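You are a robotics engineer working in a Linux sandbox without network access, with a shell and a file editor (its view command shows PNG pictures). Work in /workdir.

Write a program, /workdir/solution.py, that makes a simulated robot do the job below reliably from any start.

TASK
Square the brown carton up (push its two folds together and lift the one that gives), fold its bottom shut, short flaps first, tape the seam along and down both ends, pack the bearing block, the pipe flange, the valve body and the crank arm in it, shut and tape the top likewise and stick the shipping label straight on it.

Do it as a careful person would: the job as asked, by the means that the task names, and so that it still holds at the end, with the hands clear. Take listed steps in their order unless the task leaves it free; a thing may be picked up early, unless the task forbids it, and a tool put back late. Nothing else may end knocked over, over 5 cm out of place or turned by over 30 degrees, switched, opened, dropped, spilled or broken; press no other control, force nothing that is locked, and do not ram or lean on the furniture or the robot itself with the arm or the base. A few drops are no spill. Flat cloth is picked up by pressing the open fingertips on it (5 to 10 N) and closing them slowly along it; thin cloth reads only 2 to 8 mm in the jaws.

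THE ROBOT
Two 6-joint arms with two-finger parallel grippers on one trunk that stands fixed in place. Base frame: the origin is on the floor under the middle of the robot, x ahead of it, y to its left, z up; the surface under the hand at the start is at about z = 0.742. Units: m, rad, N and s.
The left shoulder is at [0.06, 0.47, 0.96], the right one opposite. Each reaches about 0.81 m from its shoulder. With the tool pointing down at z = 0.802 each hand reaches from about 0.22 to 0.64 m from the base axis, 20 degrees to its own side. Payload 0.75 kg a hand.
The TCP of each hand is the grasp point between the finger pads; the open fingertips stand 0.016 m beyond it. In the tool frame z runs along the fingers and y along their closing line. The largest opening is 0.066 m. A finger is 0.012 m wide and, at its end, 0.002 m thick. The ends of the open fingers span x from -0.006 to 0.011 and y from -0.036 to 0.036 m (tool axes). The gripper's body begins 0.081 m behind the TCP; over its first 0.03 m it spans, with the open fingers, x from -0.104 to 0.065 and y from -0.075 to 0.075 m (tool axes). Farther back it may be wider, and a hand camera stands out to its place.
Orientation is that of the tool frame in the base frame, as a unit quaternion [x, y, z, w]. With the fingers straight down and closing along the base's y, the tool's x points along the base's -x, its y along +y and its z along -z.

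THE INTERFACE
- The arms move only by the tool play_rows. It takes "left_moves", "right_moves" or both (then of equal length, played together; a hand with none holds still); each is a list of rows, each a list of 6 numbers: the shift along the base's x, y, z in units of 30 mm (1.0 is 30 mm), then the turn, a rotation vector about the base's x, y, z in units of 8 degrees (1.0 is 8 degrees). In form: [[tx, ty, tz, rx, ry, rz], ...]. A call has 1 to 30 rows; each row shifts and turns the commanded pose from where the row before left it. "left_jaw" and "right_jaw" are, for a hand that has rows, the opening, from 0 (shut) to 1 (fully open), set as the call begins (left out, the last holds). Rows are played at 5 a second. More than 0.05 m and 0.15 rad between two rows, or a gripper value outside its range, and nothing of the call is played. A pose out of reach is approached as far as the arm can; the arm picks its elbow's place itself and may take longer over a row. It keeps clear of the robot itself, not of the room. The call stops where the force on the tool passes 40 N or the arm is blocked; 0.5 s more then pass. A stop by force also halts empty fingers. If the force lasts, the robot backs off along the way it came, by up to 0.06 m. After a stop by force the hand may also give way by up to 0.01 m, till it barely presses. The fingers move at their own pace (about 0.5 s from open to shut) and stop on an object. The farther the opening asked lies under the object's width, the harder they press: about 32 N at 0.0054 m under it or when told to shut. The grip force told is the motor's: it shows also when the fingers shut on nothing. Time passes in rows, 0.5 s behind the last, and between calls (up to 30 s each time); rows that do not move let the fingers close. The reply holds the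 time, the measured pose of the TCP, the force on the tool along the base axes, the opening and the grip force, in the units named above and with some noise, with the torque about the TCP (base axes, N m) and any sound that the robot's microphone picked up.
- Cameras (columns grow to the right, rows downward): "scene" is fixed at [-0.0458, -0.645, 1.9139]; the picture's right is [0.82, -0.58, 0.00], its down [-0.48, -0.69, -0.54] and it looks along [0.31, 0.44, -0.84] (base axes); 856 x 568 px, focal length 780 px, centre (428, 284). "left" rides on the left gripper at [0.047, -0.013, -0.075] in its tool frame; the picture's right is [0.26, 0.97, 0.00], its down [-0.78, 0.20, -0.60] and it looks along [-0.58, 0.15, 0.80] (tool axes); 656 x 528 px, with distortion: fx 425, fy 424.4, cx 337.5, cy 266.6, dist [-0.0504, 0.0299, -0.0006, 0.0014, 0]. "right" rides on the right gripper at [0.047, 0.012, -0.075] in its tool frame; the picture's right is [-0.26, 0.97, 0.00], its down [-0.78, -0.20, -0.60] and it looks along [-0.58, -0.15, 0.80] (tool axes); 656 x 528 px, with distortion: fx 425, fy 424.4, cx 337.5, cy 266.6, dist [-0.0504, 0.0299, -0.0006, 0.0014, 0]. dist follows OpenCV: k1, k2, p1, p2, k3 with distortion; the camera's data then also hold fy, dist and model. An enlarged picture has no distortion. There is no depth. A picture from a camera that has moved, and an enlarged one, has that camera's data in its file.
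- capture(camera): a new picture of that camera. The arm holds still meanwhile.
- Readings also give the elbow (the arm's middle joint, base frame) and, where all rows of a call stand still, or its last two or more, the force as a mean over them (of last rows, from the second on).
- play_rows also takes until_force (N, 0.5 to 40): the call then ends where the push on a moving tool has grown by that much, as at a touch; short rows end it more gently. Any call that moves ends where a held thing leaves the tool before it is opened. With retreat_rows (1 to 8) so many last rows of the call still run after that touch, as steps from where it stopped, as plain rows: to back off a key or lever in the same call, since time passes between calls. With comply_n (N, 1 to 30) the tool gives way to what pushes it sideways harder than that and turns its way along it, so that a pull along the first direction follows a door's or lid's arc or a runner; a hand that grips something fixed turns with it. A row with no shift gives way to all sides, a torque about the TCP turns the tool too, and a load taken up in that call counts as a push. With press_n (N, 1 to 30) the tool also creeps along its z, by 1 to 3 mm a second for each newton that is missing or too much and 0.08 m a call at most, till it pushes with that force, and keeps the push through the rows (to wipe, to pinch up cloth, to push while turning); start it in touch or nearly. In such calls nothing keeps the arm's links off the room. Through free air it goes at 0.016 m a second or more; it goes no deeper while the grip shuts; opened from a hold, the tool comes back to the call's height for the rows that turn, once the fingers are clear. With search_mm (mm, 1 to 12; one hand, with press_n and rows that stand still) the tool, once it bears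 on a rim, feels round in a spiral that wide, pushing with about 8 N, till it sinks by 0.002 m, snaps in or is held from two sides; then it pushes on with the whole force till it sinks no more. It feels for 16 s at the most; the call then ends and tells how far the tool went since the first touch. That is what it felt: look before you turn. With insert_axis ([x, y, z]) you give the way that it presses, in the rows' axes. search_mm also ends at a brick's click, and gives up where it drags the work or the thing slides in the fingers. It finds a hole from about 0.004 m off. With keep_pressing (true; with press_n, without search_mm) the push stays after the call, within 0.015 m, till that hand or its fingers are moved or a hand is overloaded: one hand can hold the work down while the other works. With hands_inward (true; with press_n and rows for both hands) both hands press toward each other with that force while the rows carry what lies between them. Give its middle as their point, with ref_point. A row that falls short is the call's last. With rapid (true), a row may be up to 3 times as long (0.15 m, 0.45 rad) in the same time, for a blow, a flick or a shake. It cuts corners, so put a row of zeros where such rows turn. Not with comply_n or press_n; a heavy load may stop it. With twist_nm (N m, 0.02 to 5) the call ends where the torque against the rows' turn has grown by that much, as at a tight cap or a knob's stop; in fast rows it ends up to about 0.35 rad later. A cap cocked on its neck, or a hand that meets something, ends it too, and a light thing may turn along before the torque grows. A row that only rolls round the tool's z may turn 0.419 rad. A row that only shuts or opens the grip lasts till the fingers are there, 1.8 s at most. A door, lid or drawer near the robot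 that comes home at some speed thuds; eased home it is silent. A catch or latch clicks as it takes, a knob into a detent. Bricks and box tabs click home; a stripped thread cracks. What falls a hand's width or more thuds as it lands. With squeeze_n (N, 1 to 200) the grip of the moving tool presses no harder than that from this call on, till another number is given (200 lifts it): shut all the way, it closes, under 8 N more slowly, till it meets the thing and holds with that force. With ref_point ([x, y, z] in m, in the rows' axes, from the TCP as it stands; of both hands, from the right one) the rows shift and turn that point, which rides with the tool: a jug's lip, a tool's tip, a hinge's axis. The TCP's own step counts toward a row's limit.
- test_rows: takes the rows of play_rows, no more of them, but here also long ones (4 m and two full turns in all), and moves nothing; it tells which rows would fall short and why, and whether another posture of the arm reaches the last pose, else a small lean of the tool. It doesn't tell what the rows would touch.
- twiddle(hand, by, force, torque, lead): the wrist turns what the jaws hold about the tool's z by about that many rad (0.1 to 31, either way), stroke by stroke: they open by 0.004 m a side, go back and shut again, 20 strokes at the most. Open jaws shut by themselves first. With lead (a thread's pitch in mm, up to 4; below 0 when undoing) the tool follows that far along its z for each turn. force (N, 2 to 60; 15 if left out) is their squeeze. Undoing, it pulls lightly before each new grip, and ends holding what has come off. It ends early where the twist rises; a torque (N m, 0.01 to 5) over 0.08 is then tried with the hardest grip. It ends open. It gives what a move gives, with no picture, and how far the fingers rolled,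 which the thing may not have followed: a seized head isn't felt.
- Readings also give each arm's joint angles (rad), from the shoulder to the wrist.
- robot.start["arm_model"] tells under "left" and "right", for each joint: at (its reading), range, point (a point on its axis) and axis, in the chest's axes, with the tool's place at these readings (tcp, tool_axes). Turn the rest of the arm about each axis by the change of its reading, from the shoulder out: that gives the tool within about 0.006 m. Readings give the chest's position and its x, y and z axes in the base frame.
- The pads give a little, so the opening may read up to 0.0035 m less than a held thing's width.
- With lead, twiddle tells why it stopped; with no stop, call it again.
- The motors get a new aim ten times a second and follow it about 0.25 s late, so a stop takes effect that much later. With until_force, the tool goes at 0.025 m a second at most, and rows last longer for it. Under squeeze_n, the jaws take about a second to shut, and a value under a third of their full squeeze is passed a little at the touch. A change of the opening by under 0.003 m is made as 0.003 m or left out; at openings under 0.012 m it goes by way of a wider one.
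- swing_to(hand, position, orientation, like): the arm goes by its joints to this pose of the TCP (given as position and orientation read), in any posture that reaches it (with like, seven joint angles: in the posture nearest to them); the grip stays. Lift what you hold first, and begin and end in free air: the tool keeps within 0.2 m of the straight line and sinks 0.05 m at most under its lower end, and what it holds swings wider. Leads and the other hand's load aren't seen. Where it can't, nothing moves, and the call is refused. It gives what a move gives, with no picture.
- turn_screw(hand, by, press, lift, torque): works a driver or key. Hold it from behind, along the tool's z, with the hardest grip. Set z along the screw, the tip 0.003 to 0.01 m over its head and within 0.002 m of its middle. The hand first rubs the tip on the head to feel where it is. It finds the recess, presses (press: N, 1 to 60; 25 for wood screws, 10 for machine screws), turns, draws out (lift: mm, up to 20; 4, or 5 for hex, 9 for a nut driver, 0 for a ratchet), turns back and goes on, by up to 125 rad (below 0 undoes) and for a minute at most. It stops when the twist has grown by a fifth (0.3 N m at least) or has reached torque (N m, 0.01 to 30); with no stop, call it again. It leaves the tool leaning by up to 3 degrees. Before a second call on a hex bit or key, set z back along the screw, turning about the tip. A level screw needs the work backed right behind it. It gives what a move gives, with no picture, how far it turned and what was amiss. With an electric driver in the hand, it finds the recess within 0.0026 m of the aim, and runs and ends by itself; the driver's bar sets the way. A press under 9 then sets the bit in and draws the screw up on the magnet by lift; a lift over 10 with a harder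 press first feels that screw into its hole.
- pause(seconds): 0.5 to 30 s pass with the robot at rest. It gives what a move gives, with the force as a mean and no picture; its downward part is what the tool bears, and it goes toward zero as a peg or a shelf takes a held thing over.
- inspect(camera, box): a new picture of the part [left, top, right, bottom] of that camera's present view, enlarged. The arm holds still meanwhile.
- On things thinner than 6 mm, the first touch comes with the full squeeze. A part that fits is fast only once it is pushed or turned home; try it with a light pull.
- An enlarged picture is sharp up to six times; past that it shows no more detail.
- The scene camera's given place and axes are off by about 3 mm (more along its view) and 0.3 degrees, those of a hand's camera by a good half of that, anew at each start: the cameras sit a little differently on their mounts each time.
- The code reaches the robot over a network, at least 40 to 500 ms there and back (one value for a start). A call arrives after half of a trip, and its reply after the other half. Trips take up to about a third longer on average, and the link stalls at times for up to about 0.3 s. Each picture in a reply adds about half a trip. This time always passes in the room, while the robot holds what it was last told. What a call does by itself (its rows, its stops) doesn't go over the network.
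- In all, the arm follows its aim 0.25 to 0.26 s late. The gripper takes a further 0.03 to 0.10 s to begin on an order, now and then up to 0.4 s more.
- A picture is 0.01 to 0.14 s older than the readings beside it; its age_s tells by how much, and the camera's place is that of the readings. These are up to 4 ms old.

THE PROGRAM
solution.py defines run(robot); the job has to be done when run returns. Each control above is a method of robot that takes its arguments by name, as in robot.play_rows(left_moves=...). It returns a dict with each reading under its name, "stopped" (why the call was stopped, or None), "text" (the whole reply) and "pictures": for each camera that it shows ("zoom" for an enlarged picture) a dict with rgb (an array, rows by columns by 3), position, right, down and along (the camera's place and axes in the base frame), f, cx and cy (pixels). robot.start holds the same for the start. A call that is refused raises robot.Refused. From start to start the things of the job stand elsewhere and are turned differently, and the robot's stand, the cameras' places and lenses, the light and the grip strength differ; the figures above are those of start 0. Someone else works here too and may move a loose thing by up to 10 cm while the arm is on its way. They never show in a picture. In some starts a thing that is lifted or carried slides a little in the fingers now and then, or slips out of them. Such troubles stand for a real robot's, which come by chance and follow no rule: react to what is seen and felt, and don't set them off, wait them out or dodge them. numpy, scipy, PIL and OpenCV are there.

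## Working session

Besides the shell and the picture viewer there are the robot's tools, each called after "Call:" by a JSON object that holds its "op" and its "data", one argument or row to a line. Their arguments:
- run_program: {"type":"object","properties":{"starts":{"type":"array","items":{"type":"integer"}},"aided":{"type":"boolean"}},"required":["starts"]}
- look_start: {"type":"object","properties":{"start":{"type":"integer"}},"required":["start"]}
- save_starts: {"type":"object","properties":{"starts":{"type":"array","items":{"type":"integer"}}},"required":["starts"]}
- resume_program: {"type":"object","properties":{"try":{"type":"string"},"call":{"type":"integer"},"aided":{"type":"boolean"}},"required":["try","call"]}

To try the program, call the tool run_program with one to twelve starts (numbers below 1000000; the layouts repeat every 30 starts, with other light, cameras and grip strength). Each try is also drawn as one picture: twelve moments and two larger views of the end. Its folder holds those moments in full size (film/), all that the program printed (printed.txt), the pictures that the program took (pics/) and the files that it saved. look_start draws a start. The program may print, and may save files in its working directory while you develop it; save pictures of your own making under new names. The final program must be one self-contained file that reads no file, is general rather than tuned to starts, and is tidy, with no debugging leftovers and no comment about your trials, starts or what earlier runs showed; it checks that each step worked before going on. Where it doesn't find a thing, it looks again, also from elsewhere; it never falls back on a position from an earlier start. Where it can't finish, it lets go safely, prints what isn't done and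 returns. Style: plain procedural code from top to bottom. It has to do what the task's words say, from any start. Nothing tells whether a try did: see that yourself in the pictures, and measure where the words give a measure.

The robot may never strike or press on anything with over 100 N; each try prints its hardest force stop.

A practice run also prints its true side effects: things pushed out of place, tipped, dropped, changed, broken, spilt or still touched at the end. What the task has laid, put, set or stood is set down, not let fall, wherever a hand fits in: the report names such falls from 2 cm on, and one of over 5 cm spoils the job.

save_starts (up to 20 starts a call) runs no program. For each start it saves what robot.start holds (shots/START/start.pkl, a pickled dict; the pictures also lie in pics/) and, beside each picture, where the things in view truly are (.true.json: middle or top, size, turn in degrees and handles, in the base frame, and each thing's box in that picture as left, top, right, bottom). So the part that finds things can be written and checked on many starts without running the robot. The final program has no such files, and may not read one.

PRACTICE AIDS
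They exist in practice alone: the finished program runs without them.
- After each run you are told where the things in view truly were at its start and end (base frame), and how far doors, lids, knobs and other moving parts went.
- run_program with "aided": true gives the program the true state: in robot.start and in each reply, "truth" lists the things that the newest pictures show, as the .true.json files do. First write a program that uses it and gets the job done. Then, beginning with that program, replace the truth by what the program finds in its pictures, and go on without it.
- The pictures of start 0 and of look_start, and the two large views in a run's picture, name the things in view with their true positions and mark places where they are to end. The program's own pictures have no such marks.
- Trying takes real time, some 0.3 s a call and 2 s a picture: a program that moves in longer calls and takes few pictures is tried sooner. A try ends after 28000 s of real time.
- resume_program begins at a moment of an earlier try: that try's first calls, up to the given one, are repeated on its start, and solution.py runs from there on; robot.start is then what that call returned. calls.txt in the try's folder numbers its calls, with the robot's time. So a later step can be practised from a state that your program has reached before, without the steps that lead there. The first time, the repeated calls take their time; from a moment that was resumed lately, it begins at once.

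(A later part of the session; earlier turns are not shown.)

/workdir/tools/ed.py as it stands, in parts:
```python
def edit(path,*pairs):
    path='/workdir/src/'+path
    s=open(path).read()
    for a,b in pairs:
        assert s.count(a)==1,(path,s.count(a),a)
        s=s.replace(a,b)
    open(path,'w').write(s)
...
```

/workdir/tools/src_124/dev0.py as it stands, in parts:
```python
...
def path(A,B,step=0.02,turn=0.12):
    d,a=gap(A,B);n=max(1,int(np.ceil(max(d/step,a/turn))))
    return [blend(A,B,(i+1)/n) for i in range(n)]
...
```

```bash
cd /workdir && cat src/label.py | cut -c1-220; sed -n 1,38p src/gun.py | cut -c1-200
```

```text
from seam import *

# ---------------------------------------------------------------- the label

LABEL_SIZE, LABEL_TOP, LABEL_BITE, LABEL_PITCH = vec(0.114, 0.076), 0.075, 0.014, 20 * DEG
LABEL_FREE = LABEL_SIZE[0] - LABEL_BITE


def pinch_frame(flat, pitch=LABEL_PITCH):
    """Frame between the pads where they pinch a flat label's near end: x along the label, which slopes down there."""
    return flat @ pose((LABEL_BITE - LABEL_SIZE[0] / 2, 0, 0), ry(pitch))


def label_goal(box):
    """The label lies along the seam on the carton's left half."""
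    return seam_frame(box) @ pose((0, -0.034, 0), rz(np.pi))


def hanging_label(bend):
    """The outline of the label in the frame of its pinch, as its own weight bends it."""
    angles = bend * (1 - np.linspace(0.9, 0.1, 5) ** 3)
    spine = np.vstack([-LABEL_BITE * EX, np.zeros(3), np.cumsum(np.column_stack([np.cos(angles), 0 * angles, -np.sin(angles)]), 0) * LABEL_FREE / 5])
    corners = np.vstack([spine - LABEL_SIZE[1] / 2 * EY, spine[::-1] + LABEL_SIZE[1] / 2 * EY])
    return np.stack([corners, np.roll(corners, -1, 0)], 1)


def take_label(S, goal):
    """Pinch the end that stands out from the feeder and peel the label off. Returns the tool in the frame of the pinch."""
    flat = shifted(find_thing(S, "label", 0.28), LABEL_TOP * EZ)
    beside = np.concatenate([box_solids(S["box"]), ROBOT_BODY])
    grips = [tip_pose(np.zeros(3), rz(yaw * DEG) @ axes(EX, roll * EZ)) for yaw in (0, 10, 20, -10, 30) for roll in (1, -1)]
    T, grip = best_of([(pinch_frame(flat, LABEL_PITCH + more * DEG) @ grip, grip) for more in (0, 8, 16, 24, 30) for grip in grips],
                      lambda way: ease("left", [way[0], pinch_frame(goal) @ way[1]])[0] / 0.6,
                      lambda way: min(room_for(way[0] @ pose(-back * EZ), beside, 0.036) for back in (0, 0.03)) / 0.006)[0]
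    note("label grip", T[:3, 2], grip[:3, 1])
    back = -flat[:3, 0]
    travel(S, left=shifted(T @ pose(-0.04 * EZ), 0.05 * EZ), floor=0.86, jaws={"left": 0.036})
    go(S, "left", T @ pose(-0.03 * EZ))
    settle(S, "left")
    go(S, "left", T, step=0.008)
    settle(S, "left", within=0.0012)
    peek(S, "open")
    set_jaw(S, "left", 0.0, 5)
    S["taken"]["left"] = (T, 0.0)
    go(S, "left", [shifted(T, 0.01 * EZ + 0.003 * back), shifted(T, 0.04 * EZ + 0.005 * back)], step=0.006)
    go(S, "left", shifted(T, 0.14 * EZ), step=0.02)
    return grip


def fit_label(S, grip, goal):
    """Look at the hanging label with the other hand. Returns the tool in the frame of the pinch and the label's bend."""
    def model(x):
        return [("pale", at(tool(S, "left") @ inv(grip) @ pose(x[:3], rz(x[3])), hanging_label(x[4])))]

    target = at(tool(S, "left") @ inv(grip), 0.045 * EX)
    for swing in (0.0, 40 * DEG):
        travel(S, right=overhead("right", target, 0.28, swing), floor=goal[2, 3] + 0.16, jaws={"right": JAW})
        rest(S, 1.0)
        view = look(S, "right")
        fits = [fit_outlines(S, model, vec(0, 0, 0, yaw, 22 * DEG), (0.005, 0.005, 0.002, 0.15, 0.1), [view], (30, 20, 12, 8, 5, 4), 4) for yaw in (0, -0.25, 0.25)]
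        x, _, counts = max(fits, key=lambda fit: fit[2][0, 1])
        note("label fit", x[:3] * 1000, x[3:] / DEG, counts)
        show_fit([view], model(x))
        if counts[0, 1] > max(0.5 * counts[0, 0], 30):
            return inv(pose((*x[:2], 0), rz(x[3]))) @ grip, x[4]
    raise Trouble("the label isn't in the jaws")


def lay_label(S, goal, grip, bend):
    """The hanging end tacks first; the hand draws back as it sinks, so that the label lies down without a fold."""
    ahead, _, up = ry(LABEL_PITCH) @ hanging_label(bend)[6, 0]
    poses = [shifted(pinch_frame(goal) @ grip, height * EZ + (LABEL_FREE - ahead) * min(1.0, height / -up) ** 2 * goal[:3, 0])
             for height in (0.015 - up, *np.linspace(-up, 0.010, 7))]
    go(S, "left", poses[0], step=0.01)
    settle(S, "left", within=0.0012)
    go(S, "left", poses[1:], step=0.006)
    peek(S, "laid")


def let_go_of_label(S, goal):
    """The right fingertips hold the label down while the left ones draw out from under it."""
    poses = [goal @ tip_pose(np.zeros(3), leaning(tilt * DEG, towards * DEG, closing * DEG)) for tilt in (15, 25) for towards in (120, 150, 90) for closing in range(0, 360, 45)]
    T = best_of(poses, lambda T: ease("right", [T])[0] / 0.6, lambda T: room_for(T, at(S["aim"]["left"], hand_solids(0.02))) / 0.02)[0]
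    travel(S, right=shifted(T, 0.05 * EZ), floor=goal[2, 3] + 0.05, jaws={"right": 0.0})
    go(S, "right", shifted(T, 0.01 * EZ))
    settle(S, "right")
    S["push"]["right"] = -6 * EZ
    go(S, "right", [T] * 3, step=0.003)
    release(S, "left", 0.008)
    start = S["aim"]["left"]
    go(S, "left", shifted(start, -0.026 * goal[:3, 0]), step=0.004)
    S["push"]["right"] = np.zeros(3)
    move(S, [shifted(start, -0.04 * goal[:3, 0] + 0.02 * EZ), shifted(start, -0.05 * goal[:3, 0] + 0.12 * EZ)], shifted(T, 0.03 * EZ), step=0.015)
    travel(S, left=parked("left"), floor=0.95)


def press_label(S, goal):
    """Dab the label down all over with the two fingertips."""
    def spots(R):
        return [goal @ tip_pose(along * EX, R) for along in np.linspace(-0.05, 0.05, 8)]

    turns = [ry(tilt * DEG) @ axes(-EZ, sense * EY) for tilt in (0, -12, 12, -24) for sense in (1, -1)]
    hand, R = best_of([(hand, R) for R in turns for hand in ("right", "left")], lambda way: ease(way[0], [shifted(T, 0.012 * EZ) for T in spots(way[1])[::7]])[0] / 0.5)[0]
    note("dab", hand, R[:, 2])
    travel(S, **{hand: shifted(spots(R)[0], 0.04 * EZ), other_hand(hand): parked(other_hand(hand))}, floor=goal[2, 3] + 0.04)
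    for way, opening in ((1, 0.0), (-1, 0.028), (1, 0.056)):
        go(S, hand, shifted(spots(R)[::way][0], 0.012 * EZ), jaw=opening)
        settle(S, hand)
        for T in spots(R)[::way]:
            S["push"][hand] = np.zeros(3)
            lifted = shifted(S["aim"][hand], (T[2, 3] + 0.010 - S["aim"][hand][2, 3]) * EZ)
            go(S, hand, [lifted, lifted, shifted(T, 0.010 * EZ), shifted(T, 0.004 * EZ)])
            S["push"][hand] = -7 * EZ
            go(S, hand, [T] * 2)
        S["push"][hand] = np.zeros(3)
        go(S, hand, shifted(T, 0.012 * EZ), step=0.004)
    go(S, hand, shifted(T, 0.06 * EZ), jaw=JAW)


def seen_label(S, goal):
    """How far the label on the carton lies from its goal: along, across and in turn; or None."""
    travel(S, right=overhead("right", goal[:3, 3], 0.26), left=parked("left"), floor=goal[2, 3] + 0.06, jaws={"right": JAW})
    rest(S)
    frame = spot(S, look(S, "right"), "label", goal[:3, 3], 0.08, goal[2, 3] - LABEL_TOP)
    if frame is None:
        return None
    return vec(*(inv(goal) @ frame)[:2, 3], wrap(2 * bearing_of((inv(goal) @ frame)[:3, 0])) / 2)


def fetch_label(S):
    grip = take_label(S, label_goal(S["box"]))
    goal = label_goal(find_carton(S, S["box"], hands=["right"]))
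    travel(S, left=shifted(pinch_frame(goal) @ grip, 0.10 * EZ + 0.02 * goal[:3, 0]), floor=goal[2, 3] + 0.08)
    settle(S, "left")
    lay_label(S, goal, *fit_label(S, grip, goal))
    let_go_of_label(S, goal)
    press_label(S, goal)


def stick_label(S):
    for _ in range(3):
        attempt(S, fetch_label)
        off = seen_label(S, label_goal(find_carton(S, S["box"])))
        note("label off", off)
        if off is not None:
            break
    if off is None or abs(off[2]) > 5 * DEG:
        raise Trouble("the label isn't straight on the carton")
from parts import *

# ---------------------------------------------------------------- the tape gun

# The gun's frame lies in the middle of its outline: x from the handle to the roller, z out of the hub.
ROLLER, GUN_NOSE = vec(0.1415, -0.050, 0.0), vec(0.150, -0.045, -0.029)
GUN_PINCH, GUN_MIDDLE = vec(-0.046, -0.018, -0.018), vec(0.025, -0.005, -0.003)
GUN_WEIGHT, ROLLER_RADIUS, HANDLE_WIDTH, DROOP = 3.0, 0.012, 0.023, 39 * DEG
# How high the hand has to pass over the carton for the hanging gun to clear it.
GUN_HEADROOM = 0.235
# What the hand's camera sees of the held gun: the end of the handle and the rim of the roll.
GUN_LINES = {
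    "handle": np.vstack([chain([*((x, -28.3) for x in range(-65, -29, 6)), *arc(-28.8, -23.5, 4.8, -90, -45)], 11.9, False),
                         chain([*arc(-28.8, -23.5, 4.8, -30, 0), *((-24, y) for y in range(-22, -13, 2)),
                                *arc(-28.8, -12.5, 4.8, 0, 90), *((x, -7.7) for x in range(-35, -67, -6))], 14.9, False)]),
    "roll": np.vstack([chain([(-4.3, 44.5)] * 7, np.linspace(0, -22.9, 7), False),
                       chain([arc(35.6, 8.6, 53.7, a, a)[0] for a in range(138, 172, 3)], -22.9, False)])}
GRIP_SPREAD = vec(0.003, 0.001, 0.0018, 0.015, 0.075, 0.025)


def gun_grip(droop):
    """The tool in the gun's frame, once the gun has swung down about the fingertips by this much."""
    return tip_pose(GUN_PINCH, ry(-droop) @ axes(-EZ, -EY))


def droop_of(grip):
    return np.arctan2(grip[0, 2], -grip[2, 2])


def lying_gun(S):
    return shifted(S["things"]["tape gun"], -GUN_NOSE[2] * EZ)


def within_wrist(G, about, more=0.0):
    """The lying gun, turned about one of its points as far as the wrist's roll needs, and more."""
    roll = arm_solutions("right", G @ gun_grip(0))[0][5]
    return G @ turned(np.eye(4), EZ * np.sign(roll) * (max(0.0, abs(roll) - 161 * DEG) + more), about)
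```

```bash
cd /workdir && cat > /tmp/chk.py <<'EOF'
import ast,sys,tokenize
f=sys.argv[1];t=ast.parse(open(f).read())
for fn in t.body:
    if isinstance(fn,ast.FunctionDef):
        st={n.id for n in ast.walk(fn) if isinstance(n,ast.Name) and isinstance(n.ctx,ast.Store)}|{a.arg for g in ast.walk(fn) if isinstance(g,(ast.FunctionDef,ast.Lambda)) for a in g.args.args}
        ld={n.id for n in ast.walk(fn) if isinstance(n,ast.Name) and isinstance(n.ctx,ast.Load)}
        u=st-ld-{'_'}
        if u: print('unused in',fn.name,u)
        for n in ast.walk(fn):
            if isinstance(n,ast.Pass): print('pass in',fn.name)
print([ (tok.start[0],tok.string[:110]) for tok in tokenize.generate_tokens(open(f).readline) if tok.type==tokenize.COMMENT and '-----' not in tok.string])
EOF
python3 /tmp/chk.py /tmp/built.py; grep -n "note(\|peek(\|show_fit\|truth\|open(\|import " /tmp/built.py; head -32 /tmp/built.py; grep -n -- "^# ---" /tmp/built.py | cut -c1-8,70-140
```

```text
[(137, "# The calibration: shift and turn of the scene camera, then for each arm six joint offsets and its camera's sh"), (158, '# Where red or green is overexposed, what is left of blue has to tell brown from white.'), (466, "# The robot's trunk and shoulders, with the margin that its arms keep from them."), (1326, "# Each thing's frame lies on the bench under its middle. Its lines are those of its upper faces; its blocks en"), (1712, '# For each part: where the fingertips take it, its width there, the degrees between its pairs of faces (0 wher'), (1713, "# and its quarter of the carton's floor."), (1891, "# The gun's frame lies in the middle of its outline: x from the handle to the roller, z out of the hub."), (1895, '# How high the hand has to pass over the carton for the hanging gun to clear it.'), (1897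, "# What the hand's camera sees of the held gun: the end of the handle and the rim of the roll."), (2046, "# For each face: the way and strength of the push, the roller's first and last place in the seam's frame, the "), (2047, '# at these, how often the roll rasps on the way, which it does once for each two centimetres of tape, and how '), (2432, '# Tilt, bearing of the fingers and bearing of their closing line, as the left hand turns out of the rising wal')]
7:import numpy as np
8:import cv2
9:from scipy.spatial.transform import Rotation
2508:def break_open(S, low, high, mat):
2588:        if not break_open(S, low, high, wedge(S, high)[2]):
"""Square a flat carton up, shut and tape its bottom, pack four parts, shut and tape its top and label it.

The program calibrates its cameras and joints on the flat carton, finds each thing by fitting its outline to the
pictures, and leads the soft joints by what they bear. S is a dict that holds the robot and all that is known.
Lengths are in metres, angles in radians unless named degrees, and poses are 4 x 4 matrices in the base frame.
"""
import numpy as np
import cv2
from scipy.spatial.transform import Rotation

HANDS = ("left", "right")
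SIDE = {"left": 1.0, "right": -1.0}
EX, EY, EZ = np.eye(3)
DEG = np.pi / 180
TABLE_Z = 0.740
MAT_Z = 0.742


def vec(*a):
    return np.array(a, float)


def unit(v):
    return np.asarray(v, float) / max(np.linalg.norm(v), 1e-12)


def rot(v):
    return cv2.Rodrigues(np.asarray(v, float).reshape(3, 1))[0]


def rotvec(R):
    return Rotation.from_matrix(R).as_rotvec()
79:# --- arm model
135:# --- pictures
422:# --- the carton
458:# --- moving
903:# --- the flat carton and the calibration
1024:# --- finding the carton in any stance
1118:# --- standing the carton on end
1167:# --- turning the carton over between two hands
1294:# --- the other things on the bench
1468:# --- folding the upper flaps of the standing carton
1709:# --- packing
1889:# --- the tape gun
2043:# --- taping
2233:# --- looking at the tape
2281:# --- the label
2429:# --- squaring up
2659:# --- the job
```

```bash
cd /workdir && cat src/flaps.py | grep -v "^\s*note(\|^\s*peek(" | cut -c1-200
```

```text
from things import *

# ---------------------------------------------------------------- folding the upper flaps of the standing carton

LONG_FLAP = {"left": "back", "right": "front"}
CREASE_MOMENT = {"left": 0.20, "right": 0.20, "front": 0.29, "back": 0.29}
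SPRING_BACK, OVERBENT = 57 * DEG, 143
HOLD_OPENING, HOLD_PLACE, HOLD_FORCE = 0.036, -0.064, 14.0


def crease(box, wall, angle=0.0):
    """Frame on an upper flap's crease: x along it, -y out to the flap's tip, z out of its inner face."""
    return front_frame(box) @ flap_frame(wall_frames(box["fold"]), wall, -1, angle)


def flap_angle(box, wall):
    return box["flaps"].get((wall, -1), 0.0) / DEG


def with_flaps(box, degrees, *walls):
    return box | {"flaps": box["flaps"] | {(wall, -1): degrees * DEG for wall in walls}}


def solids_without(box, *walls):
    keep = [3 * k + n for k, wall in enumerate(WALLS) for n in range(3) if n != 1 or wall not in walls]
    return box_solids(box)[keep]


def room_for(T, others, opening=0.0):
    return clearance(at(T, hand_solids(opening)), others)


def over_carton(box, ahead, aside, twist):
    """Fingers down, with the wrist leant to the carton's far end and to its left; untwisted, the jaws close across it."""
    return rz(box["place"][2] - np.pi / 2) @ rot((-aside, ahead, 0)) @ rz(twist) @ axes(-EZ, EY)


def bending_step(box, wall, R, face, degrees, out, along=0.0, off=0.0, opening=0.0, length=FLAP):
    """The pose at which the fingers just touch a flap's outer (-1) or inner (1) face, and the push that holds it at that angle.

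    Open jaws straddle the flap and bear on it with their hind finger."""
    frame = crease(box, wall, degrees * DEG)
    hind = face * np.sign(R[:, 1] @ crease(box, wall)[:3, 2])
    T = tip_pose(at(frame, (along, -out, 0)) - hind * opening / 2 * R[:, 1], R)
    ends = at(inv(frame) @ T, hand_solids(opening)[[int(hind < 0)] if opening else [0, 1]])
    points = (ends[:, ::2, None] + np.linspace(0, 1, 25)[:, None] * (ends[:, 1::2] - ends[:, ::2])[:, :, None]).reshape(-1, 3)
    touch = min(points[points[:, 1] > -length], key=lambda p: face * p[2])
    bent = np.clip(-face * (degrees - flap_angle(box, wall)) * DEG / SPRING_BACK, 0, 1)
    away = (BOARD / 2 - face * touch[2]) * frame[:3, 2] + off * crease(box, wall, max(degrees, 0) * DEG)[:3, 2]
    return shifted(T, face * away), face * frame[:3, 2] * CREASE_MOMENT[wall] * bent / touch[1]


def remembering(make):
    """The same function of an array, keeping its last result."""
    last = {}

    def made(x):
        if last.get("x") is not x:
            last.update(x=x, result=make(x))
        return last["result"]
    return made


def come_to_flaps(S, steps, jaws, up):
    """Both hands come down from above to their first steps."""
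    above = {hand: eased(hand, shifted(steps[hand][0][0], up * EZ)) for hand in HANDS}
    travel(S, **above, floor=at(above["right"], TIP)[2], jaws=jaws)
    settle(S, *HANDS, within=0.005, tries=1)
    move(S, *(steps[hand][0][0] for hand in HANDS), step=0.02)
    settle(S, *HANDS)


def short_flap_axes(box, x, hand, degrees):
    """x holds each hand's first and last lean and twist, then the hands' place along the flaps and up them."""
    first, last = x[:12].reshape(2, 2, 3)[HANDS.index(hand)]
    return over_carton(box, *(first + np.clip((degrees - 60) / 80, 0, 1) * (last - first)))


def short_flap_steps(box, x, marks, out=None):
    return {hand: [bending_step(box, hand, short_flap_axes(box, x, hand, degrees), -1, degrees, out or x[13], SIDE[hand] * x[12], off)
                   for degrees, off in marks] for hand in HANDS}


def end_stop(box, x, hand, off):
    """The fingers stand against an end wall, just under its crease."""
    return bending_step(box, hand, short_flap_axes(box, x, hand, 0), -1, 0, -0.012, SIDE[hand] * x[12], off, length=0.0)[0]


def plan_short_flaps(box):
    others, angles = solids_without(box, "left", "right"), (0, 50, 80, 110, OVERBENT)
    poses = remembering(lambda x: {hand: [T for T, _ in steps] for hand, steps in short_flap_steps(box, x, [(a, 0.0) for a in angles]).items()})
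    stops = remembering(lambda x: {hand: [end_stop(box, x, hand, 0.012)] * (box["stance"] == "bottom up") for hand in HANDS})

    def gripping(x):
        normals = np.abs([crease(box, hand, angles[k] * DEG)[:3, 2] @ poses(x)[hand][k][:3, :3] for hand in HANDS for k in (2, 4)])
        return [(x[13] - 0.03) / 0.004, (0.05 - x[13]) / 0.004, (0.6 - normals[:, 0].max()) / 0.1, (0.85 - normals[:, 1].max()) / 0.08,
                (0.6 - np.abs(np.diff(x[:12].reshape(2, 2, 3), axis=1)).max()) / 0.1]

    starts = [np.append(vec(*turns) * DEG, (along, 0.035)) for *turns, along in (
        (-25, 9, 288, 0, 13, 265, 3, 3, 274, -2, 14, 273, 0.034), (-28, 5, 92, -1, -7, 92, -8, -10, 91, 0, -8, 86, -0.011),
        (-25, 1, 248, 0, -3, 271, 8, -17, 67, -1, -9, 88, 0.022), (-23, 0, 274, 1, 3, 269, 4, -19, 289, 0, -6, 269, 0.037))]
    x = climb(starts, [0.06, 0.06, 0.12] * 4 + [0.006, 0.002], gripping,
              lambda x: [ease(hand, stops(x)[hand] + poses(x)[hand])[0] / 0.5 for hand in HANDS],
              lambda x: [room_for(T, others) / 0.008 for hand in HANDS for T in stops(x)[hand] + poses(x)[hand][2:]],
              lambda x: [room_for(A, at(B, hand_solids(0.0))) / 0.015 for A, B in zip(poses(x)["left"][1:], poses(x)["right"][1:])])
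    return x


def angles_up_to(first, last):
    return np.linspace(first, last, max(2, int((last - first) / 11)) + 1)[1:]


def crease_short_flap(S, box, x, hand, first):
    """One hand bends its flap over and lets it spring back, while the other keeps the light carton from sliding."""
    other, creased = other_hand(hand), with_flaps(box, max(100 - SPRING_BACK / DEG, flap_angle(box, hand)), hand)
    go(S, other, end_stop(box, x, other, 0.014), step=0.015)
    settle(S, other)
    for state, marks, most in ((box, [(first, 0.003)] + [(degrees, 0.0) for degrees in angles_up_to(first, 100)], 2.5),
                               (creased, [(80, 0.0), (60, 0.0), (40, 0.005)], 0.0)):
        steps = [(eased(hand, T, 0.59), push) for T, push in short_flap_steps(state, x, marks, 0.055)[hand]]
        bear_along(S, {hand: steps, other: [(end_stop(box, x, other, 0.001), -0.8 * push * (1, 1, 0)) for _, push in steps]}, most=most)
    ready = {hand: steps[0][0] for hand, steps in short_flap_steps(box, x, [(first, 0.018)]).items()}
    move(S, **{hand: ready[hand], other: [end_stop(box, x, other, 0.014), ready[other]]}, step=0.015)
    settle(S, *HANDS)
    return creased


def fold_short_flaps(S, box):
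    """The hands fold a short flap each, against one another, and bend it far in, since it springs back."""
    x, first = plan_short_flaps(box), min(0.0, *(flap_angle(box, hand) for hand in HANDS))
    come_to_flaps(S, short_flap_steps(box, x, [(first, 0.018)]), {hand: 0.0 for hand in HANDS}, 0.085)
    for hand in HANDS[::-1]:
        if box["stance"] == "bottom up" and flap_angle(box, hand) < 25:
            box = crease_short_flap(S, box, x, hand, first)
    bear_along(S, short_flap_steps(box, x, [(first, 0.003)] + [(degrees, 0.0) for degrees in (*angles_up_to(first, OVERBENT), *[OVERBENT] * 3)]))
    behind = max(np.linalg.norm(lag(S, hand)[:3]) for hand in HANDS)
    rest(S, 10)
    steps = short_flap_steps(with_flaps(box, 85, *HANDS), x, [(125, 0.0), (108, 0.0), (90, 0.002), (75, 0.01)])
    bear_along(S, steps, most=0.0)
    move(S, *(eased(hand, shifted(S["aim"][hand], 0.10 * EZ), 0.59) for hand in HANDS), step=0.02)
    if behind > 0.016:
        raise Trouble("the fingers didn't get down into the carton")


def left_flap_step(box, x, degrees, out=FLAP - HOLD_OPENING / 2, off=0.0):
    """The left jaws straddle their flap, so that they end with a finger on each long flap."""
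    return bending_step(box, "back", over_carton(box, x[0], 0, x[1]), -1, degrees, out - min(degrees, 0) / 5000, -HOLD_PLACE, off, HOLD_OPENING)


def low_on_left_flap(box):
    """The lowest place on the left flap at which the jaws still straddle it."""
    return max(0.025, FLAP - (HOLD_OPENING - 0.008) / np.sin(max(flap_angle(box, "back"), 1) * DEG))


def right_flap_step(box, x, degrees, off=0.0):
    return bending_step(box, "front", over_carton(box, *x[2:5]), -1, degrees, x[5] - min(degrees, 0) / 3000, HOLD_PLACE + x[6], off * (1.3 - min(degrees, 0) / 30))


def plan_long_flaps(box):
    low = low_on_left_flap(box)
    poses = remembering(lambda x: {"left": [left_flap_step(box, x, *mark)[0] for mark in ((flap_angle(box, "back"), low, 0.01), (max(10, flap_angle(box, "back")), low), (60,), (90,))],
                                   "right": [right_flap_step(box, x, *mark)[0] for mark in ((flap_angle(box, "front"), 0.01), (60,), (90,), (90,))]})
    starts = [np.append(vec(-45, left, 10, -40, right) * DEG, (0.04, 0.004)) for left in (0, 180) for right in range(0, 360, 45)]
    x = climb(starts, (0, 0, 0.08, 0.08, 0.15, 0.002, 0.003),
              lambda x: [(x[5] - 0.034) / 0.006, (0.014 - abs(x[6])) / 0.007, (0.95 - np.hypot(*x[2:4])) / 0.1],
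              lambda x: (vec(0.40, 0.695) - abs(poses(x)["right"][-1][2, :2])) / (0.1, 0.04),
              lambda x: [ease(hand, poses(x)[hand])[0] / 0.5 for hand in HANDS],
              lambda x: [room_for(A, at(B, hand_solids(0.0)), HOLD_OPENING) / 0.012 for A, B in zip(poses(x)["left"][1:], poses(x)["right"][1:])])
    return x


def fold_long_flaps(S, box):
    """The right hand folds its flap while the left one stops the carton, low on the other flap.

    Then the right hand holds the carton down, and the left one folds its own flap and holds both."""
    x, left, right, low = plan_long_flaps(box), flap_angle(box, "back"), flap_angle(box, "front"), low_on_left_flap(box)
    steps = {"left": [left_flap_step(box, x, left, low, off) for off in (0.011, 0.001)], "right": [right_flap_step(box, x, right, off) for off in (0.011, 0.001)]}
    stops = [left_flap_step(box, x, degrees, low) for degrees in np.arange(left, max(left, 0) + 15)]
    for degrees in (*angles_up_to(right, 90), 90):
        steps["right"].append(right_flap_step(box, x, degrees))
        steps["left"].append(next((stop for stop in stops if np.hypot(*stop[1][:2]) >= 0.8 * np.hypot(*steps["right"][-1][1][:2])), stops[-1]))
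    come_to_flaps(S, steps, {"left": HOLD_OPENING, "right": 0.0}, 0.085)
    bear_along(S, {hand: steps[hand][1:] for hand in HANDS}, most=4.0)
    S["push"] = {"left": np.zeros(3), "right": -HOLD_FORCE * EZ}
    move(S, [left_flap_step(box, x, left, *mark)[0] for mark in ((low, 0.004), (FLAP - HOLD_OPENING / 2, 0.004))], S["aim"]["right"], step=0.008)
    bear_along(S, {"left": [left_flap_step(box, x, degrees) for degrees in (*angles_up_to(left, 90), 90)]}, most=4.0)
    S["push"] = {"left": -HOLD_FORCE * EZ, "right": np.zeros(3)}
    move(S, [S["aim"]["left"]] * 3, S["aim"]["right"])
    go(S, "right", shifted(S["aim"]["right"], 0.06 * EZ - 0.04 * S["aim"]["right"][:3, 2]), step=0.015)


def hold_long_flaps(S, box):
    """The left hand comes down on the shut flaps."""
    T = left_flap_step(box, plan_long_flaps(box), 90)[0]
    travel(S, left=shifted(T, 0.05 * EZ), floor=at(T, TIP)[2] + 0.05, jaws={"left": HOLD_OPENING})
    go(S, "left", shifted(T, 0.012 * EZ))
    settle(S, "left")
    S["push"]["left"] = -HOLD_FORCE * EZ
    go(S, "left", T, step=0.003)


def swinging_steps(box, x, last, shares):
    steps = {}
    for hand, turn in zip(HANDS, x.reshape(2, 3)):
        first = flap_angle(box, LONG_FLAP[hand])
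        steps[hand] = [bending_step(box, LONG_FLAP[hand], over_carton(box, *turn), -np.sign(last), first + share * (last - first), 0.054, off=off) for share, off in shares]
    return steps


def swing_long_flaps(S, box, last):
    """Bend both long flaps to an angle, outward or inward, and let them spring back."""
    poses = remembering(lambda x: {hand: [T for T, _ in steps] for hand, steps in swinging_steps(box, x, last, [(0, 0.01), (1, 0.0)]).items()})
    lean = 10 if last < 0 else 30
    starts = [vec(0, lean, left, 0, -lean, right) * DEG for left in (90, -90) for right in (90, -90)]
    x = climb(starts, [0.06, 0.06, 0.12] * 2, lambda x: [ease(hand, poses(x)[hand])[0] / 0.5 for hand in HANDS],
              lambda x: [room_for(poses(x)[hand][0], solids_without(box, "front", "back")) / 0.01 for hand in HANDS],
              lambda x: [room_for(A, at(B, hand_solids(0.0))) / 0.02 for A, B in zip(poses(x)["left"], poses(x)["right"])])
    steps = swinging_steps(box, x, last, [(0, 0.01)] + [(share, 0.0) for share in np.linspace(0, 1, 7)] + [(1, 0.0)])
    come_to_flaps(S, steps, {hand: 0.0 for hand in HANDS}, 0.065)
    bear_along(S, {hand: steps[hand][1:] for hand in HANDS}, most=3.0)
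    S["push"] = {hand: np.zeros(3) for hand in HANDS}
    move(S, *([steps[hand][5][0], steps[hand][3][0], shifted(steps[hand][1][0], 0.06 * EZ)] for hand in HANDS), step=0.015)
```

```bash
cd /workdir && python3 - <<'EOF'
import sys; sys.path.insert(0,'tools')
from ed import *
edit('flaps.py',('and bend it far in, since it springs back."""','and hold it far in for a while, since it springs back."""'))
EOF
python3 tools/build.py && cp solution.py tools/built_125.py && python3 -c "
import importlib.util
s=importlib.util.spec_from_file_location('s','/workdir/solution.py');m=importlib.util.module_from_spec(s);s.loader.exec_module(m);print(m.run)" && grep -n "sys\.\|/workdir\|pickle" solution.py; md5sum solution.py
```

```text
unused: [] twice: []
2830 lines, longest 128
<function run at 0x7fadf8f6a3e0>
5acfb45326ba7df2e0b78ca2b715afd2  solution.py
```

Call:
{"op": "run_program", "data": {
  "starts": [5010,5011,5013,5015,5016,5018,5019,5021,5028,5030,5031,5039]
}}

```text
start 5010: the program ran to its end; ended at 1460 s after 810 calls; force stops 0; side effects: none; picture: runs/125_start5010/film.png
truly, at the start (base frame, m): brown carton middle [0.445, 0.017, 0.744], turned -87.0 degrees; bearing block middle [0.39, 0.24, 0.754], turned 95.0 degrees; brown carton inside top [0.401, 0.015, 0.82], turned -87.0 degrees; pipe flange middle [0.354, -0.331, 0.756], turned -84.0 degrees; valve body middle [0.444, 0.35, 0.757], turned -10.0 degrees; crank arm middle [0.36, -0.424, 0.752], turned 10.0 degrees; shipping label middle [0.546, 0.272, 0.815], turned -98.0 degrees; brown carton left bottom flap middle [0.359, 0.048, 0.75], turned to 0.0 degrees (shut 90.0, open 0.0); brown carton left wall middle [0.444, 0.052, 0.75], turned to 2.0 degrees (shut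 90.0, open 0.0); brown carton front bottom flap middle [0.357, 0.013, 0.744], turned to 0.0 degrees (shut 90.0, open 0.0); brown carton left top flap middle [0.528, 0.057, 0.75], turned to 0.0 degrees (shut 90.0, open 0.0); brown carton back bottom flap middle [0.364, -0.137, 0.753], turned to 0.0 degrees (shut 90.0, open 0.0); label feeder middle [0.572, 0.268, 0.777], turned -98.0 degrees; brown carton front top flap middle [0.534, 0.022, 0.744], turned to 0.0 degrees (shut 90.0, open 0.0); brown carton back wall middle [0.453, -0.132, 0.753], turned to 178.0 degrees (shut 90.0, open 0.0); brown carton back top flap middle [0.542, -0.128, 0.753], turned to 0.0 degrees (shut 90.0, open 0.0)
truly, at the end (base frame, m): brown carton middle [0.431, 0.044, 0.794], turned -26.0 degrees; shipping label middle [0.417, 0.006, 0.847], turned -116.0 degrees; brown carton back wall middle [0.369, -0.097, 0.794], turned to 92.4 degrees (shut 90.0, open 0.0); brown carton back top flap middle [0.386, -0.063, 0.845], turned to 90.0 degrees (shut 90.0, open 0.0); label feeder middle [0.572, 0.268, 0.777], turned -98.0 degrees; red tape gun middle [0.591, -0.407, 0.769], turned -8.0 degrees; brown carton left top flap middle [0.334, 0.007, 0.841], turned to 90.0 degrees (shut 90.0, open 0.0); brown carton right top flap middle [0.465, -0.06, 0.841], turned to 90.0 degrees (shut 90.0, open 0.0); brown carton left wall middle [0.299, 0.022, 0.794], turned to 87.6 degrees (shut 90.0, open 0.0); brown carton front top flap middle [0.414, 0.009, 0.845], turned to 90.3 degrees (shut 90.0, open 0.0)
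truly, parts that move: brown carton left bottom flap turns from 90 (shut) to 0 (open) degrees: 0 at the start, 0 to 150.3 on the way, 89.7 at the end; brown carton left wall turns from 90 (shut) to 0 (open) degrees: 2 at the start, 2 to 135 on the way, 87.6 at the end; brown carton front bottom flap turns from 90 (shut) to 0 (open) degrees: 0 at the start, -1.2 to 90.3 on the way, 90 at the end; brown carton left top flap turns from 90 (shut) to 0 (open) degrees: 0 at the start, 0 to 144.9 on the way, 90 at the end; brown carton back bottom flap turns from 90 (shut) to 0 (open) degrees: 0 at the start, -1.6 to 90.4 on the way, 90 at the end; brown carton front top flap turns from 90 (shut) to 0 (open) degrees: 0 at the start, -83 to 90.3 on the way, 90.3 at the end; brown carton back wall turns from 90 (shut) to 0 (open) degrees: 178 at the start, 45 to 178 on the way, 92.4 at the end; brown carton back top flap turns from 90 (shut) to 0 (open) degrees: 0 at the start, -80.7 to 90.3 on the way, 90 at the end
The carton is packed, taped and labelled.

start 5011: the program ran to its end; ended at 1279 s after 856 calls; force stops 0; side effects: none; picture: runs/125_start5011/film.png
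truly, at the start (base frame, m): brown carton middle [0.473, 0.07, 0.744], turned -94.0 degrees; bearing block middle [0.339, 0.483, 0.754], turned -94.0 degrees; brown carton inside top [0.428, 0.073, 0.82], turned -94.0 degrees; pipe flange middle [0.317, -0.331, 0.756], turned 78.0 degrees; valve body middle [0.346, 0.31, 0.757], turned 95.0 degrees; crank arm middle [0.289, -0.498, 0.752], turned 91.0 degrees; shipping label middle [0.474, 0.306, 0.815], turned -95.0 degrees; label feeder middle [0.5, 0.304, 0.777], turned -95.0 degrees; brown carton back bottom flap middle [0.373, -0.073, 0.753], turned to 0.0 degrees (shut 90.0, open 0.0); brown carton left bottom flap middle [0.39, 0.111, 0.75], turned to 0.0 degrees (shut 90.0, open 0.0); brown carton back wall middle [0.462, -0.08, 0.753], turned to 178.0 degrees (shut 90.0, open 0.0); brown carton front bottom flap middle [0.384, 0.076, 0.744], turned to 0.0 degrees (shut 90.0, open 0.0); brown carton left wall middle [0.475, 0.105, 0.75], turned to 2.0 degrees (shut 90.0, open 0.0); brown carton back top flap middle [0.55, -0.086, 0.753], turned to 0.0 degrees (shut 90.0, open 0.0); brown carton left top flap middle [0.56, 0.099, 0.75], turned to 0.0 degrees (shut 90.0, open 0.0); brown carton front top flap middle [0.561, 0.063, 0.744], turned to 0.0 degrees (shut 90.0, open 0.0)
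truly, at the end (base frame, m): brown carton middle [0.387, 0.038, 0.794], turned -24.0 degrees; shipping label middle [0.37, 0.0, 0.847], turned -114.0 degrees; label feeder middle [0.5, 0.304, 0.777], turned -95.0 degrees; red tape gun middle [0.524, -0.383, 0.769], turned -8.0 degrees; brown carton back wall middle [0.326, -0.104, 0.794], turned to 90.6 degrees (shut 90.0, open 0.0); brown carton back top flap middle [0.341, -0.069, 0.845], turned to 89.8 degrees (shut 90.0, open 0.0); brown carton right top flap middle [0.424, -0.063, 0.841], turned to 90.0 degrees (shut 90.0, open 0.0); brown carton left top flap middle [0.289, -0.003, 0.841], turned to 90.0 degrees (shut 90.0, open 0.0); brown carton front top flap middle [0.371, 0.003, 0.845], turned to 90.3 degrees (shut 90.0, open 0.0); brown carton left wall middle [0.254, 0.012, 0.794], turned to 89.4 degrees (shut 90.0, open 0.0)
truly, parts that move: brown carton back bottom flap turns from 90 (shut) to 0 (open) degrees: 0 at the start, 0 to 90.3 on the way, 90 at the end; brown carton left bottom flap turns from 90 (shut) to 0 (open) degrees: 0 at the start, 0 to 142 on the way, 89.7 at the end; brown carton back wall turns from 90 (shut) to 0 (open) degrees: 178 at the start, 45 to 178 on the way, 90.6 at the end; brown carton front bottom flap turns from 90 (shut) to 0 (open) degrees: 0 at the start, 0 to 90.3 on the way, 90 at the end; brown carton left wall turns from 90 (shut) to 0 (open) degrees: 2 at the start, 2 to 135 on the way, 89.4 at the end; brown carton back top flap turns from 90 (shut) to 0 (open) degrees: 0 at the start, -81.1 to 90.3 on the way, 89.8 at the end; brown carton left top flap turns from 90 (shut) to 0 (open) degrees: 0 at the start, 0 to 138.6 on the way, 90 at the end;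 brown carton front top flap turns from 90 (shut) to 0 (open) degrees: 0 at the start, -84.5 to 90.3 on the way, 90.3 at the end
The carton is packed, taped and labelled.

start 5013: the program ran to its end; ended at 1566 s after 839 calls; force stops 0; side effects: none; picture: runs/125_start5013/film.png
truly, at the start (base frame, m): brown carton middle [0.393, -0.025, 0.744], turned -77.0 degrees; bearing block middle [0.323, 0.351, 0.754], turned 129.0 degrees; brown carton inside top [0.349, -0.035, 0.82], turned -77.0 degrees; pipe flange middle [0.288, -0.272, 0.756], turned -89.0 degrees; valve body middle [0.308, 0.479, 0.757], turned 122.0 degrees; crank arm middle [0.334, -0.504, 0.752], turned 36.0 degrees; shipping label middle [0.45, 0.308, 0.815], turned -100.0 degrees; brown carton back wall middle [0.426, -0.171, 0.753], turned to 178.0 degrees (shut 90.0, open 0.0); brown carton back bottom flap middle [0.339, -0.191, 0.753], turned to 0.0 degrees (shut 90.0, open 0.0); brown carton back top flap middle [0.513, -0.152, 0.753], turned to 0.0 degrees (shut 90.0, open 0.0); brown carton front bottom flap middle [0.306, -0.045, 0.744], turned to 0.0 degrees (shut 90.0, open 0.0); brown carton left wall middle [0.385, 0.009, 0.75], turned to 2.0 degrees (shut 90.0, open 0.0); brown carton left bottom flap middle [0.302, -0.01, 0.75], turned to 0.0 degrees (shut 90.0, open 0.0); brown carton front top flap middle [0.479, -0.005, 0.744], turned to 0.0 degrees (shut 90.0, open 0.0); brown carton left top flap middle [0.468, 0.028, 0.75], turned to 0.0 degrees (shut 90.0, open 0.0); label feeder middle [0.475, 0.303, 0.777], turned -100.0 degrees
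truly, at the end (base frame, m): brown carton middle [0.386, 0.044, 0.794], turned -26.0 degrees; shipping label middle [0.37, 0.005, 0.847], turned -116.0 degrees; label feeder middle [0.475, 0.303, 0.777], turned -100.0 degrees; red tape gun middle [0.524, -0.335, 0.769], turned 32.0 degrees; brown carton back wall middle [0.321, -0.095, 0.794], turned to 90.8 degrees (shut 90.0, open 0.0); brown carton back top flap middle [0.337, -0.061, 0.845], turned to 89.8 degrees (shut 90.0, open 0.0); brown carton right top flap middle [0.42, -0.059, 0.841], turned to 90.0 degrees (shut 90.0, open 0.0); brown carton left top flap middle [0.287, 0.007, 0.841], turned to 90.0 degrees (shut 90.0, open 0.0); brown carton right wall middle [0.454, -0.075, 0.794], turned to 89.2 degrees (shut 90.0, open 0.0); brown carton left wall middle [0.253, 0.023, 0.794], turned to 89.2 degrees (shut 90.0, open 0.0); brown carton front top flap middle [0.37, 0.009, 0.845], turned to 90.3 degrees (shut 90.0, open 0.0)
truly, parts that move: brown carton back wall turns from 90 (shut) to 0 (open) degrees: 178 at the start, 45 to 178 on the way, 90.8 at the end; brown carton back bottom flap turns from 90 (shut) to 0 (open) degrees: 0 at the start, -1.6 to 90.3 on the way, 90 at the end; brown carton back top flap turns from 90 (shut) to 0 (open) degrees: 0 at the start, -81.3 to 90.3 on the way, 89.8 at the end; brown carton front bottom flap turns from 90 (shut) to 0 (open) degrees: 0 at the start, -5.9 to 90.3 on the way, 90 at the end; brown carton left wall turns from 90 (shut) to 0 (open) degrees: 2 at the start, 2 to 135 on the way, 89.2 at the end; brown carton left bottom flap turns from 90 (shut) to 0 (open) degrees: 0 at the start, 0 to 146 on the way, 89.7 at the end; brown carton front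 top flap turns from 90 (shut) to 0 (open) degrees: 0 at the start, -82 to 90.3 on the way, 90.3 at the end; brown carton left top flap turns from 90 (shut) to 0 (open) degrees: 0 at the start, 0 to 138.7 on the way, 90 at the end
The carton is packed, taped and labelled.

start 5015: the program ran to its end; ended at 1450 s after 832 calls; force stops 0; side effects: none; picture: runs/125_start5015/film.png
truly, at the start (base frame, m): brown carton middle [0.393, 0.111, 0.744], turned -86.0 degrees; bearing block middle [0.299, 0.334, 0.754], turned -116.0 degrees; brown carton inside top [0.349, 0.108, 0.82], turned -86.0 degrees; pipe flange middle [0.313, -0.282, 0.756], turned -96.0 degrees; valve body middle [0.421, 0.488, 0.757], turned -31.0 degrees; crank arm middle [0.322, -0.432, 0.752], turned 94.0 degrees; shipping label middle [0.401, 0.351, 0.815], turned -91.0 degrees; brown carton back bottom flap middle [0.316, -0.045, 0.753], turned to 0.0 degrees (shut 90.0, open 0.0); brown carton back wall middle [0.405, -0.038, 0.753], turned to 178.0 degrees (shut 90.0, open 0.0); brown carton back top flap middle [0.493, -0.032, 0.753], turned to 0.0 degrees (shut 90.0, open 0.0); brown carton front bottom flap middle [0.305, 0.104, 0.744], turned to 0.0 degrees (shut 90.0, open 0.0); brown carton left bottom flap middle [0.306, 0.14, 0.75], turned to 0.0 degrees (shut 90.0, open 0.0); brown carton left wall middle [0.391, 0.146, 0.75], turned to 2.0 degrees (shut 90.0, open 0.0); label feeder middle [0.427, 0.351, 0.777], turned -91.0 degrees; brown carton front top flap middle [0.482, 0.118, 0.744], turned to 0.0 degrees (shut 90.0, open 0.0); brown carton left top flap middle [0.475, 0.153, 0.75], turned to 0.0 degrees (shut 90.0, open 0.0)
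truly, at the end (base frame, m): brown carton middle [0.395, 0.036, 0.794], turned -27.0 degrees; shipping label middle [0.378, 0.001, 0.847], turned -117.0 degrees; label feeder middle [0.428, 0.351, 0.777], turned -92.0 degrees; brown carton back wall middle [0.326, -0.101, 0.794], turned to 90.8 degrees (shut 90.0, open 0.0); brown carton back top flap middle [0.344, -0.067, 0.845], turned to 89.6 degrees (shut 90.0, open 0.0); red tape gun middle [0.551, -0.356, 0.769], turned -4.0 degrees; brown carton right top flap middle [0.426, -0.066, 0.841], turned to 90.0 degrees (shut 90.0, open 0.0); brown carton right wall middle [0.46, -0.083, 0.794], turned to 89.2 degrees (shut 90.0, open 0.0); brown carton left top flap middle [0.295, 0.002, 0.841], turned to 90.0 degrees (shut 90.0, open 0.0); brown carton left wall middle [0.261, 0.019, 0.794], turned to 89.2 degrees (shut 90.0, open 0.0); brown carton front top flap middle [0.377, 0.003, 0.845], turned to 90.3 degrees (shut 90.0, open 0.0)
truly, parts that move: brown carton back bottom flap turns from 90 (shut) to 0 (open) degrees: 0 at the start, 0 to 90.3 on the way, 90 at the end; brown carton back wall turns from 90 (shut) to 0 (open) degrees: 178 at the start, 45 to 178 on the way, 90.8 at the end; brown carton back top flap turns from 90 (shut) to 0 (open) degrees: 0 at the start, -81.7 to 90.3 on the way, 89.6 at the end; brown carton front bottom flap turns from 90 (shut) to 0 (open) degrees: 0 at the start, 0 to 90.3 on the way, 90 at the end; brown carton left bottom flap turns from 90 (shut) to 0 (open) degrees: 0 at the start, 0 to 147.5 on the way, 89.7 at the end; brown carton left wall turns from 90 (shut) to 0 (open) degrees: 2 at the start, 2 to 135 on the way, 89.2 at the end; brown carton front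 top flap turns from 90 (shut) to 0 (open) degrees: 0 at the start, -81.9 to 90.3 on the way, 90.3 at the end; brown carton left top flap turns from 90 (shut) to 0 (open) degrees: 0 at the start, 0 to 138.7 on the way, 90 at the end
The carton is packed, taped and labelled.

start 5016: the program ran to its end; ended at 1301 s after 848 calls; force stops 0; side effects: none; picture: runs/125_start5016/film.png
truly, at the start (base frame, m): brown carton middle [0.364, -0.015, 0.744], turned -77.0 degrees; bearing block middle [0.341, 0.403, 0.754], turned -120.0 degrees; brown carton inside top [0.32, -0.025, 0.82], turned -77.0 degrees; pipe flange middle [0.247, -0.413, 0.756], turned 89.0 degrees; valve body middle [0.475, 0.383, 0.757], turned -3.0 degrees; crank arm middle [0.309, -0.544, 0.752], turned -86.0 degrees; shipping label middle [0.363, 0.257, 0.815], turned -91.0 degrees; brown carton back wall middle [0.397, -0.161, 0.753], turned to 178.0 degrees (shut 90.0, open 0.0); brown carton back bottom flap middle [0.311, -0.181, 0.753], turned to 0.0 degrees (shut 90.0, open 0.0); brown carton back top flap middle [0.484, -0.141, 0.753], turned to 0.0 degrees (shut 90.0, open 0.0); brown carton front bottom flap middle [0.277, -0.035, 0.744], turned to 0.0 degrees (shut 90.0, open 0.0); brown carton left wall middle [0.356, 0.019, 0.75], turned to 2.0 degrees (shut 90.0, open 0.0); brown carton front top flap middle [0.451, 0.005, 0.744], turned to 0.0 degrees (shut 90.0, open 0.0); brown carton left bottom flap middle [0.273, 0.0, 0.75], turned to 0.0 degrees (shut 90.0, open 0.0); red tape gun middle [0.455, -0.39, 0.769], turned 7.0 degrees; label feeder middle [0.389, 0.256, 0.777], turned -91.0 degrees
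truly, at the end (base frame, m): brown carton middle [0.383, 0.044, 0.794], turned -26.0 degrees; shipping label middle [0.365, 0.008, 0.847], turned -116.0 degrees; label feeder middle [0.389, 0.256, 0.777], turned -91.0 degrees; red tape gun middle [0.46, -0.4, 0.769], turned -7.0 degrees; brown carton back wall middle [0.317, -0.095, 0.794], turned to 90.7 degrees (shut 90.0, open 0.0); brown carton back top flap middle [0.333, -0.061, 0.845], turned to 89.6 degrees (shut 90.0, open 0.0); brown carton right top flap middle [0.416, -0.058, 0.841], turned to 90.0 degrees (shut 90.0, open 0.0); brown carton left top flap middle [0.284, 0.007, 0.841], turned to 90.0 degrees (shut 90.0, open 0.0); brown carton left wall middle [0.249, 0.024, 0.794], turned to 89.3 degrees (shut 90.0, open 0.0); brown carton front top flap middle [0.366, 0.009, 0.845], turned to 90.3 degrees (shut 90.0, open 0.0)
truly, parts that move: brown carton back wall turns from 90 (shut) to 0 (open) degrees: 178 at the start, 45 to 178 on the way, 90.7 at the end; brown carton back bottom flap turns from 90 (shut) to 0 (open) degrees: 0 at the start, 0 to 90.3 on the way, 90 at the end; brown carton back top flap turns from 90 (shut) to 0 (open) degrees: 0 at the start, -81.3 to 90.3 on the way, 89.6 at the end; brown carton front bottom flap turns from 90 (shut) to 0 (open) degrees: 0 at the start, 0 to 90.3 on the way, 90 at the end; brown carton left wall turns from 90 (shut) to 0 (open) degrees: 2 at the start, 2 to 135 on the way, 89.3 at the end; brown carton front top flap turns from 90 (shut) to 0 (open) degrees: 0 at the start, -82.4 to 90.3 on the way, 90.3 at the end; brown carton left bottom flap turns from 90 (shut) to 0 (open) degrees: 0 at the start, 0 to 140.1 on the way, 89.7 at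 the end; brown carton left top flap turns from 90 (shut) to 0 (open) degrees: 0 at the start, 0 to 138.6 on the way, 90 at the end
the arms were stopped in row 3 (right hand): the held thing left the tool; the commanded pose is now the measured one
The carton is packed, taped and labelled.

start 5018: the program ran to its end; ended at 1303 s after 876 calls; force stops 0; side effects: none; picture: runs/125_start5018/film.png
truly, at the start (base frame, m): brown carton middle [0.447, 0.015, 0.744], turned -75.0 degrees; bearing block middle [0.4, 0.297, 0.754], turned 110.0 degrees; brown carton inside top [0.404, 0.003, 0.82], turned -75.0 degrees; pipe flange middle [0.323, -0.298, 0.757], turned 79.0 degrees; valve body middle [0.474, 0.313, 0.757], turned -98.0 degrees; crank arm middle [0.445, -0.506, 0.752], turned -4.0 degrees; shipping label middle [0.586, 0.265, 0.815], turned -107.0 degrees; brown carton back bottom flap middle [0.4, -0.153, 0.753], turned to 0.0 degrees (shut 90.0, open 0.0); brown carton right bottom flap middle [0.412, -0.186, 0.746], turned to -0.0 degrees (shut 90.0, open 0.0); brown carton front bottom flap middle [0.361, -0.008, 0.744], turned to 0.0 degrees (shut 90.0, open 0.0); brown carton left bottom flap middle [0.356, 0.027, 0.75], turned to 0.0 degrees (shut 90.0, open 0.0); brown carton back wall middle [0.485, -0.13, 0.753], turned to 178.0 degrees (shut 90.0, open 0.0); brown carton right wall middle [0.494, -0.164, 0.746], turned to 2.0 degrees (shut 90.0, open 0.0); brown carton left wall middle [0.438, 0.049, 0.75], turned to 2.0 degrees (shut 90.0, open 0.0); brown carton back top flap middle [0.571, -0.107, 0.753], turned to 0.0 degrees (shut 90.0, open 0.0); brown carton right top flap middle [0.577, -0.142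, 0.746], turned to -0.0 degrees (shut 90.0, open 0.0)
truly, at the end (base frame, m): brown carton middle [0.425, 0.039, 0.794], turned -26.0 degrees; shipping label middle [0.413, 0.003, 0.847], turned -115.0 degrees; brown carton back wall middle [0.363, -0.102, 0.794], turned to 91.7 degrees (shut 90.0, open 0.0); red tape gun middle [0.538, -0.383, 0.769], turned 8.0 degrees; brown carton back top flap middle [0.379, -0.067, 0.845], turned to 89.6 degrees (shut 90.0, open 0.0); brown carton right top flap middle [0.46, -0.064, 0.841], turned to 90.0 degrees (shut 90.0, open 0.0); brown carton left top flap middle [0.328, 0.001, 0.841], turned to 90.0 degrees (shut 90.0, open 0.0); label feeder middle [0.611, 0.258, 0.777], turned -107.0 degrees; brown carton left wall middle [0.293, 0.017, 0.794], turned to 88.3 degrees (shut 90.0, open 0.0); brown carton right wall middle [0.495, -0.08, 0.794], turned to 88.3 degrees (shut 90.0, open 0.0); brown carton front top flap middle [0.409, 0.004, 0.845], turned to 90.3 degrees (shut 90.0, open 0.0)
truly, parts that move: brown carton back bottom flap turns from 90 (shut) to 0 (open) degrees: 0 at the start, -2.3 to 90.4 on the way, 90 at the end; brown carton right bottom flap turns from 90 (shut) to 0 (open) degrees: -0 at the start, -0 to 150.9 on the way, 89.7 at the end; brown carton front bottom flap turns from 90 (shut) to 0 (open) degrees: 0 at the start, -1.5 to 90.3 on the way, 90 at the end; brown carton left bottom flap turns from 90 (shut) to 0 (open) degrees: 0 at the start, 0 to 143.6 on the way, 89.7 at the end; brown carton back wall turns from 90 (shut) to 0 (open) degrees: 178 at the start, 45 to 178 on the way, 91.7 at the end; brown carton right wall turns from 90 (shut) to 0 (open) degrees: 2 at the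 start, 2 to 135 on the way, 88.3 at the end; brown carton left wall turns from 90 (shut) to 0 (open) degrees: 2 at the start, 2 to 135 on the way, 88.3 at the end; brown carton back top flap turns from 90 (shut) to 0 (open) degrees: 0 at the start, -81.8 to 90.3 on the way, 89.6 at the end
The carton is packed, taped and labelled.

start 5019: the program ran to its end; ended at 1430 s after 950 calls; force stops 0; side effects: none; picture: runs/125_start5019/film.png
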